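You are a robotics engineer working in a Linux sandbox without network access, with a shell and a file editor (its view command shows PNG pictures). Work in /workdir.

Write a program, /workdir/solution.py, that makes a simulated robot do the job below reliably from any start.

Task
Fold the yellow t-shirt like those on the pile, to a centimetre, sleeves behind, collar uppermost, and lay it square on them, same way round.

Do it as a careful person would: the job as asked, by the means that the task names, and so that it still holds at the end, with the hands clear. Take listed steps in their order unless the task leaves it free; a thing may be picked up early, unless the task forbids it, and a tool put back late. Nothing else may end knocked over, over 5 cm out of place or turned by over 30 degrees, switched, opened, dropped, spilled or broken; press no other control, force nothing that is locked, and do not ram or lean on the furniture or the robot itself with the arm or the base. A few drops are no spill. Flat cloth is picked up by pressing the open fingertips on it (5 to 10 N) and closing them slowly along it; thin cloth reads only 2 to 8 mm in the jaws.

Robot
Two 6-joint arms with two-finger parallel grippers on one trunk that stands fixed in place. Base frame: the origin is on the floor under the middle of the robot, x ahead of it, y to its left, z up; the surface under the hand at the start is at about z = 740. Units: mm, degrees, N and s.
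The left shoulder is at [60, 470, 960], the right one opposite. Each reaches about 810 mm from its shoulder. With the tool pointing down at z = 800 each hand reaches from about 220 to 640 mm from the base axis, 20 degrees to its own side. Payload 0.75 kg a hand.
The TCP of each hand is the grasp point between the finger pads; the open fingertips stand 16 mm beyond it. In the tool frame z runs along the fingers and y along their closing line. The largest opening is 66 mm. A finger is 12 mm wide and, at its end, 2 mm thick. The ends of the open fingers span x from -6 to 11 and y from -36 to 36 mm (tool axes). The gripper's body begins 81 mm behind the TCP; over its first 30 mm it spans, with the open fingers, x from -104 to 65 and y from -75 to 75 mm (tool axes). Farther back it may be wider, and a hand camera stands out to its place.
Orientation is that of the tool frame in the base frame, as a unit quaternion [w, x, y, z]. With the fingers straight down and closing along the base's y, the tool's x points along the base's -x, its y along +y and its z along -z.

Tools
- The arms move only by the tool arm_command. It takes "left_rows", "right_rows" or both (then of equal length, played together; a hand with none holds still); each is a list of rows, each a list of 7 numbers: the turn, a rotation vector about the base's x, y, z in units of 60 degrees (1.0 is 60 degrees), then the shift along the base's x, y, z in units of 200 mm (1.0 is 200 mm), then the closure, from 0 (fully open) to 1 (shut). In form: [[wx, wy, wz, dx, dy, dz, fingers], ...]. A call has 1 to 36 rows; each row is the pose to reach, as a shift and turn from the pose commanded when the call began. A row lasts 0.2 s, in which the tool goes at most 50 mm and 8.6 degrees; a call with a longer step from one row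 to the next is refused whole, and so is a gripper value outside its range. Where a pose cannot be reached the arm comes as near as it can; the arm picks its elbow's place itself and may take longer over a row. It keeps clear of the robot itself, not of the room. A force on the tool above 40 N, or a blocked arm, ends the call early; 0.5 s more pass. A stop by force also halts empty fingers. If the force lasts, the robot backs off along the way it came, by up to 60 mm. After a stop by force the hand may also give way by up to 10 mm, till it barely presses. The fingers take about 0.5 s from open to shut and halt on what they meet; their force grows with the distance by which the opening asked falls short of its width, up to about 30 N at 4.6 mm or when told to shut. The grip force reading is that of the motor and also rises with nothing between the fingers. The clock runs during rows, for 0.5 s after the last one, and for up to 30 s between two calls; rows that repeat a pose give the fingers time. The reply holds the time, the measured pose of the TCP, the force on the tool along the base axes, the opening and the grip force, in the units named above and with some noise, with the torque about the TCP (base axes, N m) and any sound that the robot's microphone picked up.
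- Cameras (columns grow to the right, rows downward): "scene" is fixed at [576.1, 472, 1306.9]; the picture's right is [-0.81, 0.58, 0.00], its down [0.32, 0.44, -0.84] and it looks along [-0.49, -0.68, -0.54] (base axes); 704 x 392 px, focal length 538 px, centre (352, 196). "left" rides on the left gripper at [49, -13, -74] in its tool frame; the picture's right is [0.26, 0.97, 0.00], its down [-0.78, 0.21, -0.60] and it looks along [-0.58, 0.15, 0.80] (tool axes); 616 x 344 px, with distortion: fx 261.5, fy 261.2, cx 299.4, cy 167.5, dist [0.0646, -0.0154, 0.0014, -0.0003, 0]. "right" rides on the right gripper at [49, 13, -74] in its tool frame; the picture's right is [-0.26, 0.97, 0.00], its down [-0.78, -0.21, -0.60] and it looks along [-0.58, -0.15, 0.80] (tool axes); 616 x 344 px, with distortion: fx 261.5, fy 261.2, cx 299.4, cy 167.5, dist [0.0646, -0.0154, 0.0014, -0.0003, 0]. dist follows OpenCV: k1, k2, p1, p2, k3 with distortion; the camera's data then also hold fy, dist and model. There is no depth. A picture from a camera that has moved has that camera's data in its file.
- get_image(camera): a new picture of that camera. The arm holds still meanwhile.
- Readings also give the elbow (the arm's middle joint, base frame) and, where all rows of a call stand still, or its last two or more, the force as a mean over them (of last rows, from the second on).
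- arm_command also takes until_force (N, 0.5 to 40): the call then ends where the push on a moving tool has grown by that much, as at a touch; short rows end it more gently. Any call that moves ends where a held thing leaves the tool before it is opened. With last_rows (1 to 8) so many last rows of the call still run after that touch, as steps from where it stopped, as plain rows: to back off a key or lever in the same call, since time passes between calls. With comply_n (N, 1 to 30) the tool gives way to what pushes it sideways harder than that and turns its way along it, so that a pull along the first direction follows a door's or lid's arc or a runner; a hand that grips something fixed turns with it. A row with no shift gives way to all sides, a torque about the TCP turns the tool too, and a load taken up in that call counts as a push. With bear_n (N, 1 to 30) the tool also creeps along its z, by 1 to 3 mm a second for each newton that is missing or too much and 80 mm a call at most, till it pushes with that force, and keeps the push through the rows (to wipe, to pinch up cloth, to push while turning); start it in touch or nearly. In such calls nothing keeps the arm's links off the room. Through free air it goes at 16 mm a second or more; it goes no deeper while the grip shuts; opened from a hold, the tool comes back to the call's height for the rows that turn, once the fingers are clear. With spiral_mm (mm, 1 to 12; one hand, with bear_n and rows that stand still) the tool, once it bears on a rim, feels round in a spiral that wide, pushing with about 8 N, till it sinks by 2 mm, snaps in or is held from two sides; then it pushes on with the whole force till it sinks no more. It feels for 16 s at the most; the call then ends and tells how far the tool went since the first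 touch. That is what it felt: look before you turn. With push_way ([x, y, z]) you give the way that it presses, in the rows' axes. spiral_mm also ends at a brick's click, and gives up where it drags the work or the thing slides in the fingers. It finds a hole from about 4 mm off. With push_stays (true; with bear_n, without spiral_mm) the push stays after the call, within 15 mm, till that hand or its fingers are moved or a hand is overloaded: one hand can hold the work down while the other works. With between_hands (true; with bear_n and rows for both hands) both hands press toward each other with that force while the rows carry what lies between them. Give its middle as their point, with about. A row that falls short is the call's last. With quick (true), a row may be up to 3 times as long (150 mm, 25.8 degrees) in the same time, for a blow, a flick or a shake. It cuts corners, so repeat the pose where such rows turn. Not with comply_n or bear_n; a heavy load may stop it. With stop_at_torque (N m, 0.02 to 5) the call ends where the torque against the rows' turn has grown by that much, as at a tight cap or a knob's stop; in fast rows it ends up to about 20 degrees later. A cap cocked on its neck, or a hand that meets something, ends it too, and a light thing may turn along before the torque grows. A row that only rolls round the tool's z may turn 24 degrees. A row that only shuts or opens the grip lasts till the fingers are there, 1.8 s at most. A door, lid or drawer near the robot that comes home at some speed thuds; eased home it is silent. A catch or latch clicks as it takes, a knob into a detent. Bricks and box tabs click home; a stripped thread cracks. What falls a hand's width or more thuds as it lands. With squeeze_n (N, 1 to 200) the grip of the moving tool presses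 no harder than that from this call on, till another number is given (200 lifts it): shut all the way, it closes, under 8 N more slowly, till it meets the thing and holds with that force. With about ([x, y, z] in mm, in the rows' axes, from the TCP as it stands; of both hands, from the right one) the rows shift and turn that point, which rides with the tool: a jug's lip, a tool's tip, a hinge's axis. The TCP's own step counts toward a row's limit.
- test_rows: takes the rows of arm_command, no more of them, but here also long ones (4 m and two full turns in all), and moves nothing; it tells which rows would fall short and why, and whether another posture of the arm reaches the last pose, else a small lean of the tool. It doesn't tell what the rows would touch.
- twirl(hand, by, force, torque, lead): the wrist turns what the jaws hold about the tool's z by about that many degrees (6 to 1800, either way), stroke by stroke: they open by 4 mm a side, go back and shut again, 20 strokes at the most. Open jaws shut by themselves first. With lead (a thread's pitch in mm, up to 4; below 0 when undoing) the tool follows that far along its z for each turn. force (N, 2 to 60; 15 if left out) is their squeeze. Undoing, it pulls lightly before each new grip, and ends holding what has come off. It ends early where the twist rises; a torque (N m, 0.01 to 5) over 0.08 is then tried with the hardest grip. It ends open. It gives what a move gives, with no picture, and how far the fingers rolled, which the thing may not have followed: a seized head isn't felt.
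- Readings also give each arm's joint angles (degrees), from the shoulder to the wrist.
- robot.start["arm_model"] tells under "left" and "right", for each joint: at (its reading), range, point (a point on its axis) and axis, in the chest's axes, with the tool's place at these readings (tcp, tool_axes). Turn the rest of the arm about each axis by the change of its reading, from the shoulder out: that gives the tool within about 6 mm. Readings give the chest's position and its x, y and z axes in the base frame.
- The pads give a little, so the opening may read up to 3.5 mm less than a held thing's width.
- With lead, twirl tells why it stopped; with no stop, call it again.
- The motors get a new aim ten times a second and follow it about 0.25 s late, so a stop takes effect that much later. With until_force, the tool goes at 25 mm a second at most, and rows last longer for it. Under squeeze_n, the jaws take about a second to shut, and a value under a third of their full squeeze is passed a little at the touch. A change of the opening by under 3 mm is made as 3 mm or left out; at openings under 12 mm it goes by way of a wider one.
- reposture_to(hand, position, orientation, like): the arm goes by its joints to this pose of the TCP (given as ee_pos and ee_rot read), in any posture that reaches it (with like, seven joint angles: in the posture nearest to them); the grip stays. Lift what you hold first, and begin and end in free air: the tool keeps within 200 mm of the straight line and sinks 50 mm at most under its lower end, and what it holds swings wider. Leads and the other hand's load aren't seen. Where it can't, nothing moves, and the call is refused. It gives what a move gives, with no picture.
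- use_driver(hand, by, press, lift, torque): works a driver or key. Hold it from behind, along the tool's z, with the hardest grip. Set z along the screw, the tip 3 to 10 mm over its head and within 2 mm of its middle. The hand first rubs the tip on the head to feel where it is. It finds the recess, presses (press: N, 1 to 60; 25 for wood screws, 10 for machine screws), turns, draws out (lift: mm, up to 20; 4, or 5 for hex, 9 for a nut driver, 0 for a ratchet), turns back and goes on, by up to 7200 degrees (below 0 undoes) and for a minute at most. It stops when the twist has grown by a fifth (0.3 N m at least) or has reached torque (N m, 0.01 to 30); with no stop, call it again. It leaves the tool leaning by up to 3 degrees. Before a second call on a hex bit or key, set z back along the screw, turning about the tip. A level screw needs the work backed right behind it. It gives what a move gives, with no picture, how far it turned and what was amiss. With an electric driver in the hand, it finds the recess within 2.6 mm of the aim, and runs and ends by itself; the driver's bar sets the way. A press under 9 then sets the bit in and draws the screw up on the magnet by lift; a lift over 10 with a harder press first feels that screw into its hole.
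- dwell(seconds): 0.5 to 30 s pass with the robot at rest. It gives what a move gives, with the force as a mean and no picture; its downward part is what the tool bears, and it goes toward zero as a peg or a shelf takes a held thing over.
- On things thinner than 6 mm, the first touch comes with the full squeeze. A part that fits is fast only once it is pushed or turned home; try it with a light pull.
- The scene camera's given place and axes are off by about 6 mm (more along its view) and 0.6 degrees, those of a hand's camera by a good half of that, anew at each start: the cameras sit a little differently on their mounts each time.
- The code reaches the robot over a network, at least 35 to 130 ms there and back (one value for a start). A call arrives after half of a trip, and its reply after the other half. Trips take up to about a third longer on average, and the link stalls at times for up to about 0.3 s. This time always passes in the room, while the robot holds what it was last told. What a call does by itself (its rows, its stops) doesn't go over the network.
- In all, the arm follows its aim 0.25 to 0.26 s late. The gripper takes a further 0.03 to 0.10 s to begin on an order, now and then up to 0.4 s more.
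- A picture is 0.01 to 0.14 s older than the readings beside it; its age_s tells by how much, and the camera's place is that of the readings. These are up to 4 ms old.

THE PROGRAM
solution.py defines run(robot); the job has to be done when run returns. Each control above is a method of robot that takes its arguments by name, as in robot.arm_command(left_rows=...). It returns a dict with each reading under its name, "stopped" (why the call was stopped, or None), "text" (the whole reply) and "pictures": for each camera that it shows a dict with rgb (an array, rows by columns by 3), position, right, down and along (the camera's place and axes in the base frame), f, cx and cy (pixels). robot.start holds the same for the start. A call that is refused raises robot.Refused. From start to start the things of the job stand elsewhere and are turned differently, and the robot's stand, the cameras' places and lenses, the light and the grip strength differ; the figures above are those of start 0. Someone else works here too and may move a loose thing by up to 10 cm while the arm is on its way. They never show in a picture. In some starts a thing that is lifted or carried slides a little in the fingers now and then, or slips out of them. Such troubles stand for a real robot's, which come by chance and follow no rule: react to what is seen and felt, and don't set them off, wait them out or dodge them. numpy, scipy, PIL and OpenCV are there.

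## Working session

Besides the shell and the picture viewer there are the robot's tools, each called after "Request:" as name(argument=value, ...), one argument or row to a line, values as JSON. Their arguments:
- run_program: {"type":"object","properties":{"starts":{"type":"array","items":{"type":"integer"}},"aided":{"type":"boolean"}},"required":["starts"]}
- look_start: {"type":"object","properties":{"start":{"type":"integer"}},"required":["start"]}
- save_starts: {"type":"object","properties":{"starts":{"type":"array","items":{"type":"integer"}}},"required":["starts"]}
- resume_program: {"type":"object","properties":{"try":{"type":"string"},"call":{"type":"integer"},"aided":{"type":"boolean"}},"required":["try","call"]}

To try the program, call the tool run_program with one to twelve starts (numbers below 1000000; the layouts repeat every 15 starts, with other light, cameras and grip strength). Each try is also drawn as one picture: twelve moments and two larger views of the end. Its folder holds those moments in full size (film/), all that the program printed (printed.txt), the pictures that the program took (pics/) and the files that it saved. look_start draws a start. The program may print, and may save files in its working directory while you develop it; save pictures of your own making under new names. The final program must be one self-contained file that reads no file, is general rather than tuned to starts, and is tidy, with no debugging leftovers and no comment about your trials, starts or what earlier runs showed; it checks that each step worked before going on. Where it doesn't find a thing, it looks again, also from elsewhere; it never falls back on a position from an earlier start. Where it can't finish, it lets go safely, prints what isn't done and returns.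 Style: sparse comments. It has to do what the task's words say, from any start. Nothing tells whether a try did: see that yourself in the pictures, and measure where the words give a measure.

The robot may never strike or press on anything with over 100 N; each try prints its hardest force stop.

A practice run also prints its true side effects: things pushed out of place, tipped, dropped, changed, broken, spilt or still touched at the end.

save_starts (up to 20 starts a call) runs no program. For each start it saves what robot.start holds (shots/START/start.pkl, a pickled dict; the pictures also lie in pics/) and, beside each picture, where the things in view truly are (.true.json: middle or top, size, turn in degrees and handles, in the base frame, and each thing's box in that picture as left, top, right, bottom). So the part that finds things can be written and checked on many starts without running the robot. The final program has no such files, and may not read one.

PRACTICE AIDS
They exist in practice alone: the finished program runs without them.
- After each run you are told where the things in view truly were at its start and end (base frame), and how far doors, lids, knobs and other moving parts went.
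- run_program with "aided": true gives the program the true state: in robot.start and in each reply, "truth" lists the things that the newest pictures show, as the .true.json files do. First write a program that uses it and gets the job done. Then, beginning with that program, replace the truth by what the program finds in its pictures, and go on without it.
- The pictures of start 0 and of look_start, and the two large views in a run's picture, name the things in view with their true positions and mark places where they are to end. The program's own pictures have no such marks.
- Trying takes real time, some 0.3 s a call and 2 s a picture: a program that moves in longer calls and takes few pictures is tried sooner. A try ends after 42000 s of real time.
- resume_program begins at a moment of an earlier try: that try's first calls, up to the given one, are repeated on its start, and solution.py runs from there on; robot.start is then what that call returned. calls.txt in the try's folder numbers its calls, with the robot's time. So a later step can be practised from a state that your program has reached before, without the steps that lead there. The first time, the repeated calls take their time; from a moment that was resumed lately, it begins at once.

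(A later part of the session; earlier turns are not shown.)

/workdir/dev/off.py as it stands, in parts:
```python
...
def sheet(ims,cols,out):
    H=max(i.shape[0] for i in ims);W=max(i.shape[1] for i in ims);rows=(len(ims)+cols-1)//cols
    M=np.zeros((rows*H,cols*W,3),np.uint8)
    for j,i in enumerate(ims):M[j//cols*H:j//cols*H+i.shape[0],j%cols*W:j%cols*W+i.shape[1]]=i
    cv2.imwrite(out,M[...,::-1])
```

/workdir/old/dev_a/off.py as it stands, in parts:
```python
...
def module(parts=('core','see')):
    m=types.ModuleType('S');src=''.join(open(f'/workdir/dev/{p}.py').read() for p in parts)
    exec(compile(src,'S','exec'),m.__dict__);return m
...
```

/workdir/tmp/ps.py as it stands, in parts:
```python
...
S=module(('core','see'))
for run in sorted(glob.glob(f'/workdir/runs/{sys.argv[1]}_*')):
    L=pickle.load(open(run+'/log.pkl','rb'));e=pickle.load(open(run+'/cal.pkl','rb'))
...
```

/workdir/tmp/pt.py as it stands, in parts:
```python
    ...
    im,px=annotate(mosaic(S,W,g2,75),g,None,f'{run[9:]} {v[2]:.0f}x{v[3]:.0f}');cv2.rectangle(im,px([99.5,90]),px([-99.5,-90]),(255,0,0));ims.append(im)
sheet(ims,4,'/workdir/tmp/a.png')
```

Request:
run_program(
  starts=[222,223,224,225,226,227,228,229,230,231,232,233],
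)

```text
start 222: the program ran to its end; ended at 288 s after 155 calls; force stops 0; side effects: none; picture: runs/041_start222/film.png
truly, at the start (base frame, mm): small yellow t-shirt middle [314.0, -13.0, 763.0], its own corners (two of the hem, then the upper outer ends) [[234.0, -56.0, 742.0], [318.0, -94.0, 755.0], [392.0, -82.0, 751.0], [252.0, 75.0, 741.0]], the middle of its top edge [426.0, -15.0, 754.0], 24% lying open; folded small t-shirt middle [366.0, -243.0, 791.0], turned -87.0 degrees; folded small t-shirt middle [367.0, -236.0, 770.0], turned -86.0 degrees; folded small t-shirt middle [362.0, -244.0, 750.0], turned -89.0 degrees
truly, at the end (base frame, mm): small yellow t-shirt middle [343.0, -232.0, 814.0], its own corners (two of the hem, then the upper outer ends) [[415.0, -178.0, 809.0], [404.0, -226.0, 810.0], [352.0, -190.0, 810.0], [378.0, -269.0, 815.0]], the middle of its top edge [449.0, -229.0, 809.0], 28% lying open; folded small t-shirt middle [357.0, -227.0, 791.0], turned -83.0 degrees; folded small t-shirt middle [359.0, -223.0, 770.0], turned -82.0 degrees; folded small t-shirt middle [356.0, -225.0, 750.0], turned -85.0 degrees
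The shirt on the pile measures 198 by 163 mm; it is 4 mm off the pile's middle and turned by 1 degrees.
Not done: it isn't within a centimetre of the others' size

start 223: the program ran to its end; ended at 322 s after 171 calls; force stops 0; side effects: none; picture: runs/041_start223/film.png
truly, at the start (base frame, mm): small yellow t-shirt middle [367.0, -86.0, 763.0], its own corners (two of the hem, then the upper outer ends) [[276.0, -89.0, 742.0], [335.0, -160.0, 755.0], [406.0, -183.0, 751.0], [352.0, 20.0, 741.0]], the middle of its top edge [467.0, -139.0, 754.0], 24% lying open; folded small t-shirt middle [457.0, -324.0, 791.0], turned -121.0 degrees; folded small t-shirt middle [455.0, -320.0, 770.0], turned -120.0 degrees; folded small t-shirt middle [446.0, -320.0, 750.0], turned -123.0 degrees
truly, at the end (base frame, mm): small yellow t-shirt middle [449.0, -318.0, 813.0], its own corners (two of the hem, then the upper outer ends) [[527.0, -328.0, 808.0], [482.0, -370.0, 811.0], [416.0, -364.0, 810.0], [483.0, -372.0, 820.0]], the middle of its top edge [543.0, -367.0, 803.0], 30% lying open; folded small t-shirt middle [459.0, -318.0, 791.0], turned -118.0 degrees; folded small t-shirt middle [454.0, -318.0, 770.0], turned -117.0 degrees; folded small t-shirt middle [450.0, -315.0, 750.0], turned -118.0 degrees
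The shirt on the pile measures 199 by 175 mm; it is 2 mm off the pile's middle and turned by 2 degrees.

start 224: the program ran to its end; ended at 395 s after 214 calls; force stops 0; side effects: none; picture: runs/041_start224/film.png
truly, at the start (base frame, mm): small yellow t-shirt middle [343.0, -44.0, 763.0], its own corners (two of the hem, then the upper outer ends) [[254.0, -27.0, 742.0], [295.0, -109.0, 755.0], [359.0, -147.0, 751.0], [352.0, 63.0, 741.0]], the middle of its top edge [428.0, -118.0, 754.0], 24% lying open; folded small t-shirt middle [353.0, -411.0, 791.0], turned -90.0 degrees; folded small t-shirt middle [354.0, -406.0, 770.0], turned -89.0 degrees
truly, at the end (base frame, mm): small yellow t-shirt middle [337.0, -415.0, 814.0], its own corners (two of the hem, then the upper outer ends) [[402.0, -339.0, 812.0], [404.0, -456.0, 808.0], [323.0, -426.0, 806.0], [387.0, -441.0, 823.0]], the middle of its top edge [444.0, -416.0, 803.0], 31% lying open; folded small t-shirt middle [349.0, -412.0, 791.0], turned -89.0 degrees; folded small t-shirt middle [350.0, -407.0, 770.0], turned -88.0 degrees
The shirt on the pile measures 198 by 173 mm; it is 3 mm off the pile's middle and turned by 1 degrees.

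start 225: the program ran to its end; ended at 287 s after 158 calls; force stops 1, the hardest at 49 N; side effects: none; picture: runs/041_start225/film.png
truly, at the start (base frame, mm): small yellow t-shirt middle [336.0, 7.0, 763.0], its own corners (two of the hem, then the upper outer ends) [[245.0, 19.0, 742.0], [291.0, -60.0, 755.0], [357.0, -94.0, 751.0], [338.0, 114.0, 741.0]], the middle of its top edge [425.0, -61.0, 754.0], 24% lying open; folded small t-shirt middle [333.0, -369.0, 791.0], turned -93.0 degrees; folded small t-shirt middle [334.0, -365.0, 770.0], turned -92.0 degrees; folded small t-shirt middle [328.0, -370.0, 750.0], turned -94.0 degrees
truly, at the end (base frame, mm): small yellow t-shirt middle [329.0, -367.0, 813.0], its own corners (two of the hem, then the upper outer ends) [[413.0, -310.0, 807.0], [393.0, -411.0, 806.0], [343.0, -351.0, 806.0], [364.0, -409.0, 823.0]], the middle of its top edge [430.0, -383.0, 803.0], 29% lying open; folded small t-shirt middle [339.0, -370.0, 791.0], turned -97.0 degrees; folded small t-shirt middle [341.0, -367.0, 770.0], turned -95.0 degrees; folded small t-shirt middle [336.0, -367.0, 750.0], turned -97.0 degrees
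pinch: the force on the tool passed its limit at 49 N; closing with less pressure
The shirt on the pile measures 190 by 172 mm; it is 3 mm off the pile's middle and turned by 0 degrees.

start 226: the program ran to its end; ended at 409 s after 215 calls; force stops 0; side effects: none; picture: runs/041_start226/film.png
truly, at the start (base frame, mm): small yellow t-shirt middle [391.0, 152.0, 763.0], its own corners (two of the hem, then the upper outer ends) [[305.0, 124.0, 742.0], [381.0, 72.0, 755.0], [456.0, 70.0, 751.0], [347.0, 250.0, 741.0]], the middle of its top edge [501.0, 129.0, 754.0], 24% lying open; folded small t-shirt middle [544.0, -160.0, 791.0], turned -78.0 degrees; folded small t-shirt middle [544.0, -151.0, 770.0], turned -77.0 degrees; folded small t-shirt middle [540.0, -159.0, 750.0], turned -80.0 degrees
truly, at the end (base frame, mm): small yellow t-shirt middle [532.0, -173.0, 814.0], its own corners (two of the hem, then the upper outer ends) [[603.0, -133.0, 812.0], [578.0, -185.0, 809.0], [524.0, -218.0, 815.0], [575.0, -191.0, 828.0]], the middle of its top edge [635.0, -157.0, 803.0], 29% lying open; folded small t-shirt middle [541.0, -170.0, 791.0], turned -87.0 degrees; folded small t-shirt middle [537.0, -166.0, 770.0], turned -86.0 degrees; folded small t-shirt middle [535.0, -167.0, 750.0], turned -87.0 degrees
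The shirt on the pile measures 193 by 175 mm; it is 2 mm off the pile's middle and turned by 3 degrees.

start 227: the program ran to its end; ended at 388 s after 201 calls; force stops 0; side effects: none; picture: runs/041_start227/film.png
truly, at the start (base frame, mm): small yellow t-shirt middle [317.0, 79.0, 763.0], its own corners (two of the hem, then the upper outer ends) [[234.0, 42.0, 742.0], [315.0, -1.0, 755.0], [390.0, 5.0, 751.0], [262.0, 172.0, 741.0]], the middle of its top edge [429.0, 68.0, 754.0], 24% lying open; folded small t-shirt middle [425.0, -164.0, 791.0], turned -88.0 degrees; folded small t-shirt middle [426.0, -157.0, 770.0], turned -87.0 degrees; folded small t-shirt middle [421.0, -165.0, 750.0], turned -90.0 degrees; shallow washing basket middle [670.0, 545.0, 767.0], turned -84.0 degrees
truly, at the end (base frame, mm): small yellow t-shirt middle [428.0, -167.0, 813.0], its own corners (two of the hem, then the upper outer ends) [[455.0, -90.0, 807.0], [476.0, -167.0, 809.0], [457.0, -206.0, 810.0], [489.0, -182.0, 825.0]], the middle of its top edge [539.0, -144.0, 799.0], 32% lying open; folded small t-shirt middle [437.0, -162.0, 791.0], turned -74.0 degrees; folded small t-shirt middle [435.0, -159.0, 770.0], turned -73.0 degrees; folded small t-shirt middle [430.0, -162.0, 750.0], turned -76.0 degrees
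The shirt on the pile measures 201 by 170 mm; it is 2 mm off the pile's middle and turned by 1 degrees.

start 228: the program ran to its end; ended at 298 s after 153 calls; force stops 0; side effects: none; picture: runs/041_start228/film.png
truly, at the start (base frame, mm): small yellow t-shirt middle [419.0, 7.0, 763.0], its own corners (two of the hem, then the upper outer ends) [[330.0, 26.0, 742.0], [369.0, -56.0, 755.0], [433.0, -96.0, 751.0], [430.0, 114.0, 741.0]], the middle of its top edge [503.0, -68.0, 754.0], 24% lying open; folded small t-shirt middle [420.0, -316.0, 791.0], turned -106.0 degrees; folded small t-shirt middle [420.0, -312.0, 770.0], turned -105.0 degrees; folded small t-shirt middle [412.0, -316.0, 750.0], turned -107.0 degrees
truly, at the end (base frame, mm): small yellow t-shirt middle [400.0, -317.0, 814.0], its own corners (two of the hem, then the upper outer ends) [[463.0, -266.0, 807.0], [445.0, -387.0, 807.0], [406.0, -357.0, 806.0], [442.0, -349.0, 826.0]], the middle of its top edge [508.0, -327.0, 800.0], 30% lying open; folded small t-shirt middle [406.0, -316.0, 791.0], turned -98.0 degrees; folded small t-shirt middle [409.0, -316.0, 770.0], turned -97.0 degrees; folded small t-shirt middle [404.0, -315.0, 750.0], turned -99.0 degrees
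The shirt on the pile measures 194 by 173 mm; it is 2 mm off the pile's middle and turned by 1 degrees.

start 229: the program ran to its end; ended at 336 s after 173 calls; force stops 0; side effects: none; picture: runs/041_start229/film.png
truly, at the start (base frame, mm): small yellow t-shirt middle [433.0, -40.0, 763.0], its own corners (two of the hem, then the upper outer ends) [[350.0, -76.0, 742.0], [430.0, -120.0, 755.0], [505.0, -115.0, 751.0], [379.0, 53.0, 741.0]], the middle of its top edge [545.0, -51.0, 754.0], 24% lying open; folded small t-shirt middle [380.0, -417.0, 791.0], turned -84.0 degrees; folded small t-shirt middle [381.0, -408.0, 770.0], turned -83.0 degrees; folded small t-shirt middle [376.0, -415.0, 750.0], turned -86.0 degrees
truly, at the end (base frame, mm): small yellow t-shirt middle [363.0, -424.0, 813.0], its own corners (two of the hem, then the upper outer ends) [[410.0, -386.0, 807.0], [417.0, -476.0, 808.0], [394.0, -474.0, 815.0], [423.0, -433.0, 817.0]], the middle of its top edge [474.0, -420.0, 802.0], 33% lying open; folded small t-shirt middle [375.0, -424.0, 791.0], turned -89.0 degrees; folded small t-shirt middle [376.0, -419.0, 770.0], turned -88.0 degrees; folded small t-shirt middle [373.0, -421.0, 750.0], turned -90.0 degrees
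The shirt on the pile measures 199 by 185 mm; it is 5 mm off the pile's middle and turned by 1 degrees.
The shirt on the pile measures 200 by 184 mm; it is 5 mm off the pile's middle and turned by 1 degrees.

start 230: the program ran to its end; ended at 339 s after 182 calls; force stops 0; side effects: none; picture: runs/041_start230/film.png
truly, at the start (base frame, mm): small yellow t-shirt middle [381.0, -5.0, 763.0], its own corners (two of the hem, then the upper outer ends) [[290.0, -11.0, 742.0], [351.0, -79.0, 755.0], [423.0, -100.0, 751.0], [361.0, 101.0, 741.0]], the middle of its top edge [482.0, -53.0, 754.0], 24% lying open; folded small t-shirt middle [326.0, -330.0, 791.0], turned -77.0 degrees; folded small t-shirt middle [325.0, -321.0, 770.0], turned -76.0 degrees; folded small t-shirt middle [321.0, -329.0, 750.0], turned -79.0 degrees
truly, at the end (base frame, mm): small yellow t-shirt middle [334.0, -336.0, 813.0], its own corners (two of the hem, then the upper outer ends) [[388.0, -262.0, 806.0], [403.0, -354.0, 810.0], [354.0, -328.0, 805.0], [395.0, -348.0, 814.0]], the middle of its top edge [442.0, -325.0, 802.0], 32% lying open; folded small t-shirt middle [341.0, -333.0, 791.0], turned -80.0 degrees; folded small t-shirt middle [340.0, -325.0, 770.0], turned -79.0 degrees; folded small t-shirt middle [337.0, -326.0, 750.0], turned -79.0 degrees
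The shirt on the pile measures 201 by 181 mm; it is 4 mm off the pile's middle and turned by 2 degrees.

start 231: the program ran to its end; ended at 384 s after 200 calls; force stops 0; side effects: none; picture: runs/041_start231/film.png
truly, at the start (base frame, mm): small yellow t-shirt middle [433.0, 173.0, 763.0], its own corners (two of the hem, then the upper outer ends) [[346.0, 148.0, 742.0], [419.0, 94.0, 755.0], [494.0, 89.0, 751.0], [392.0, 272.0, 741.0]], the middle of its top edge [542.0, 146.0, 754.0], 24% lying open; folded small t-shirt middle [506.0, -248.0, 791.0], turned -62.0 degrees; folded small t-shirt middle [503.0, -244.0, 770.0], turned -61.0 degrees; folded small t-shirt middle [501.0, -251.0, 750.0], turned -64.0 degrees
truly, at the end (base frame, mm): small yellow t-shirt middle [476.0, -256.0, 814.0], its own corners (two of the hem, then the upper outer ends) [[532.0, -189.0, 808.0], [538.0, -253.0, 810.0], [469.0, -277.0, 807.0], [519.0, -268.0, 826.0]], the middle of its top edge [574.0, -217.0, 803.0], 30% lying open; folded small t-shirt middle [485.0, -252.0, 791.0], turned -64.0 degrees; folded small t-shirt middle [487.0, -251.0, 770.0], turned -64.0 degrees; folded small t-shirt middle [487.0, -251.0, 750.0], turned -65.0 degrees
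The shirt on the pile measures 189 by 172 mm; it is 4 mm off the pile's middle and turned by 4 degrees.

start 232: the program ran to its end; ended at 331 s after 177 calls; force stops 0; side effects: none; picture: runs/041_start232/film.png
truly, at the start (base frame, mm): small yellow t-shirt middle [352.0, -69.0, 763.0], its own corners (two of the hem, then the upper outer ends) [[262.0, -82.0, 742.0], [328.0, -146.0, 755.0], [401.0, -161.0, 751.0], [324.0, 35.0, 741.0]], the middle of its top edge [457.0, -110.0, 754.0], 24% lying open; folded small t-shirt middle [444.0, -279.0, 791.0], turned -63.0 degrees; folded small t-shirt middle [441.0, -275.0, 770.0], turned -62.0 degrees; folded small t-shirt middle [439.0, -281.0, 750.0], turned -64.0 degrees
truly, at the end (base frame, mm): small yellow t-shirt middle [443.0, -278.0, 814.0], its own corners (two of the hem, then the upper outer ends) [[491.0, -218.0, 807.0], [506.0, -271.0, 809.0], [453.0, -276.0, 805.0], [494.0, -299.0, 817.0]], the middle of its top edge [535.0, -237.0, 803.0], 29% lying open; folded small t-shirt middle [450.0, -272.0, 791.0], turned -65.0 degrees; folded small t-shirt middle [452.0, -268.0, 770.0], turned -66.0 degrees; folded small t-shirt middle [449.0, -271.0, 750.0], turned -66.0 degrees
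The shirt on the pile measures 192 by 170 mm; it is 4 mm off the pile's middle and turned by 1 degrees.

start 233: the program ran to its end; ended at 318 s after 165 calls; force stops 0; side effects: none; picture: runs/041_start233/film.png
truly, at the start (base frame, mm): small yellow t-shirt middle [403.0, -7.0, 763.0], its own corners (two of the hem, then the upper outer ends) [[312.0, -12.0, 742.0], [371.0, -82.0, 755.0], [443.0, -103.0, 751.0], [384.0, 98.0, 741.0]], the middle of its top edge [503.0, -58.0, 754.0], 24% lying open; folded small t-shirt middle [436.0, -234.0, 791.0], turned -99.0 degrees; folded small t-shirt middle [437.0, -229.0, 770.0], turned -97.0 degrees; folded small t-shirt middle [430.0, -235.0, 750.0], turned -100.0 degrees
truly, at the end (base frame, mm): small yellow t-shirt middle [429.0, -238.0, 814.0], its own corners (two of the hem, then the upper outer ends) [[490.0, -189.0, 807.0], [479.0, -275.0, 811.0], [452.0, -244.0, 805.0], [453.0, -241.0, 821.0]], the middle of its top edge [541.0, -237.0, 802.0], 32% lying open; folded small t-shirt middle [441.0, -241.0, 791.0], turned -90.0 degrees; folded small t-shirt middle [441.0, -239.0, 770.0], turned -89.0 degrees; folded small t-shirt middle [437.0, -240.0, 750.0], turned -91.0 degrees
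The shirt on the pile measures 198 by 181 mm; it is 6 mm off the pile's middle and turned by 2 degrees.
```

```bash
cd /workdir; cmp solution.py runs/041_start233/solution.py && echo same; cat > tmp/last.py <<'E'
import sys,glob,json,cv2,numpy as np
sys.path.insert(0,'/workdir/dev')
from off import *
ims=[]
for d in sorted(glob.glob(f'/workdir/runs/{sys.argv[1]}_*')):
    f=sorted(glob.glob(d+'/pics/*_right.png'))[-1];im=cv2.imread(f)[...,::-1]
    y=(np.log(im[...,0]+4.)-np.log(im[...,2]+4.)>0.9)&(im[...,0]>90);n,lab,st,c=cv2.connectedComponentsWithStats(np.uint8(y));cx,cy=c[1+st[1:,4].argmax()].astype(int)
    p=np.pad(im,((150,150),(150,150),(0,0)))[cy+25:cy+275,cx+25:cx+275];p=cv2.resize(p,None,fx=1.3,fy=1.3,interpolation=cv2.INTER_CUBIC)
    cv2.putText(p,d[-3:],(5,18),0,.6,(255,0,0),2);ims.append(p)
sheet(ims,4,'/workdir/tmp/a.png')
E
python tmp/last.py 041; ls runs/041_start233/film
```

```text
same
00_0s.png
01_14s.png
02_49s.png
03_69s.png
04_89s.png
05_107s.png
06_132s.png
07_161s.png
08_192s.png
09_229s.png
10_271s.png
11_318s.png
```

View /workdir/tmp/a.png

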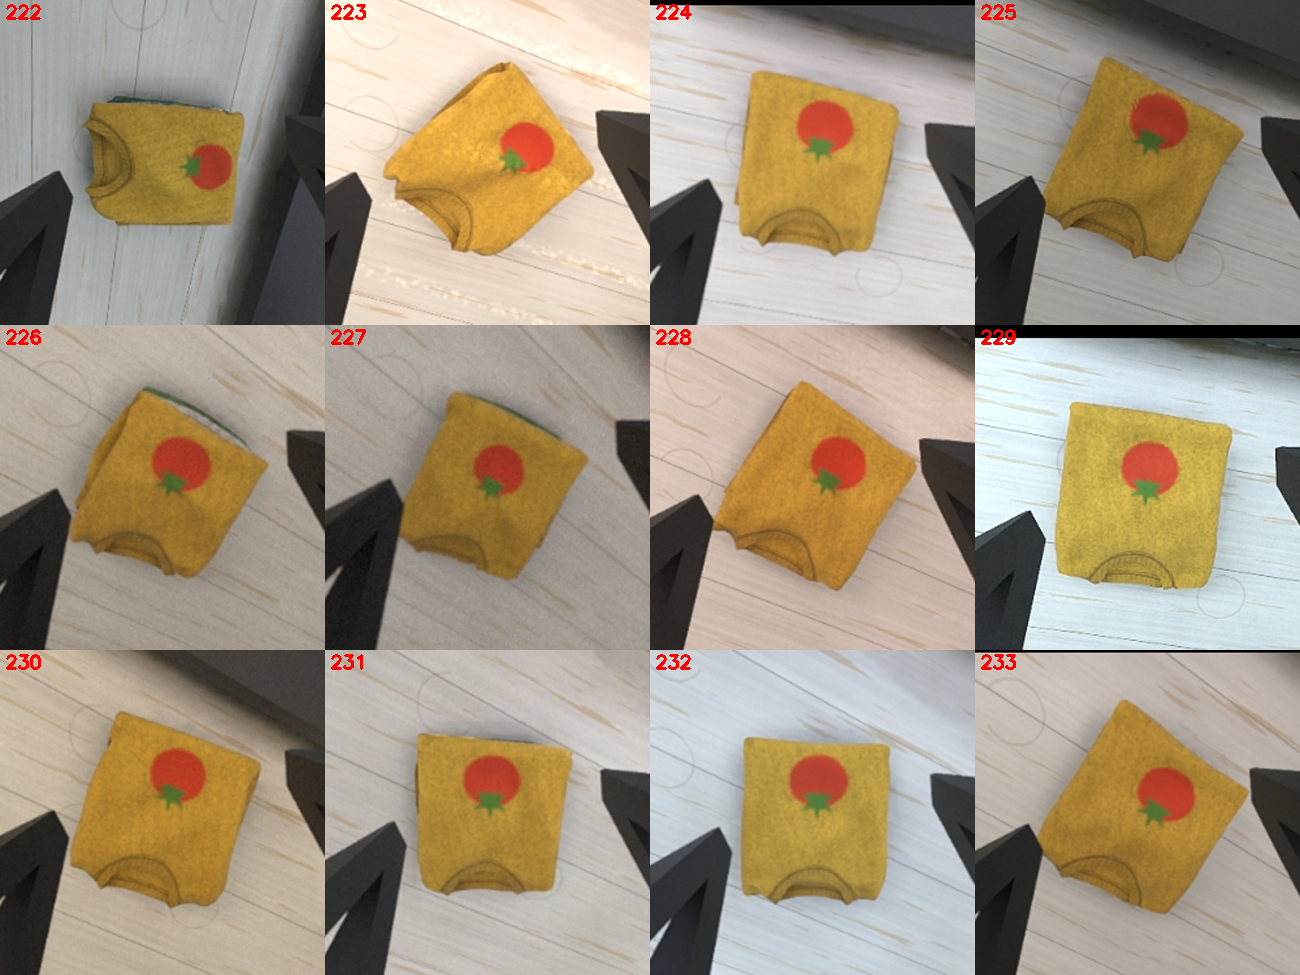

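View /workdir/runs/041_start225/film.png

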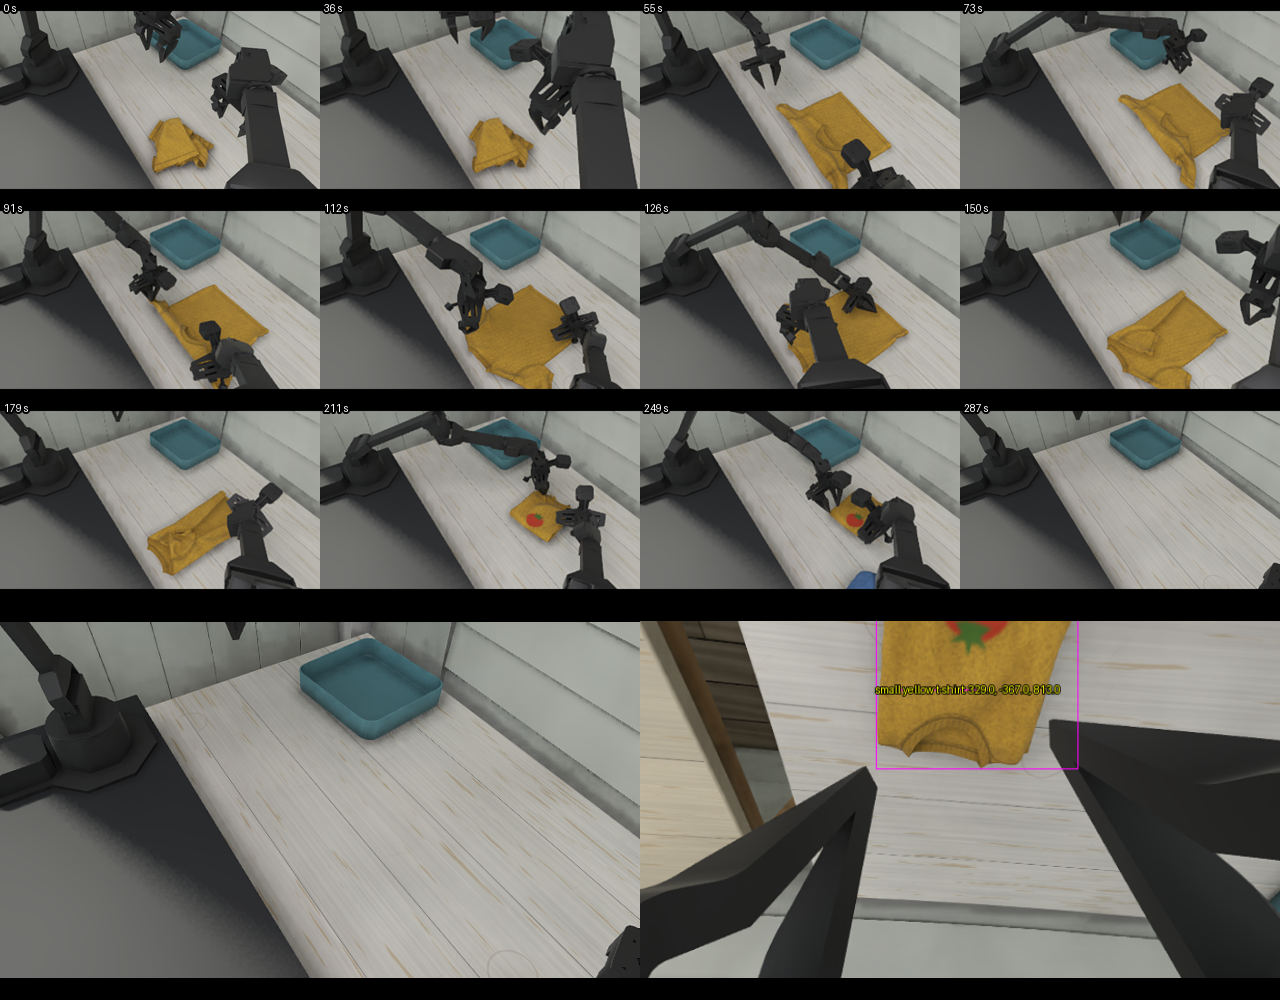

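```bash
cd /workdir; grep -nE '#' solution.py | cut -c1-150; grep -nE 'open\(|pickle|truth|import os|SPY|note\(' solution.py; tail -12 solution.py; ls -l --time-style=full-iso runs/041_*/printed.txt | awk '{print $7}' | cut -c1-5 | sort | tr '\n' ' '; cmp solution.py runs/041_start222/solution.py && echo unchanged
```

```text
382:            # The grain runs along y, so a match tells less in that direction.
416:        # The robot is dark grey and reaches in from the picture's border, unlike the shaded sides of the pile.
522:# Outlines of this kind of shirt: flat from the collar on, its body from the hem, and folded about its middle.
563:        # One view shows a little more cloth than several agree on, so only the differences of the gaps count.
578:        # A shirt laid out by a cuff and a corner of its hem has the other cuff farthest off the line between them.
587:        # A blunt end is gathered along its edge, a narrow one is straddled.
812:# Half the width to which the sides are folded; they swell to the pile's width when the shirt is doubled over.
814:# A pinch at u from the collar is laid at MIRROR - u, which allows for the cloth that the fold takes up and drags along.
852:    # Looking
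945:    # The pile
1002:    # Laying the shirt flat
1122:    # Folding
1254:        # The shirt underneath shows beyond the fold if it has been dragged along.
        self.look_at_packet()
        self.retry(self.stack)
        self.square_up()


def run(robot):
    job = Job(robot)
    for step in (job.do, job.release, job.return_pile, lambda: travel(job.rig, {})):
        try:
            step()
        except (Trouble, robot.Refused, ValueError) as why:
            print(f"Not done: {why}")
06:49 06:52 06:53 06:53 06:54 06:56 06:57 06:58 07:01 07:02 07:02 07:05 unchanged
```

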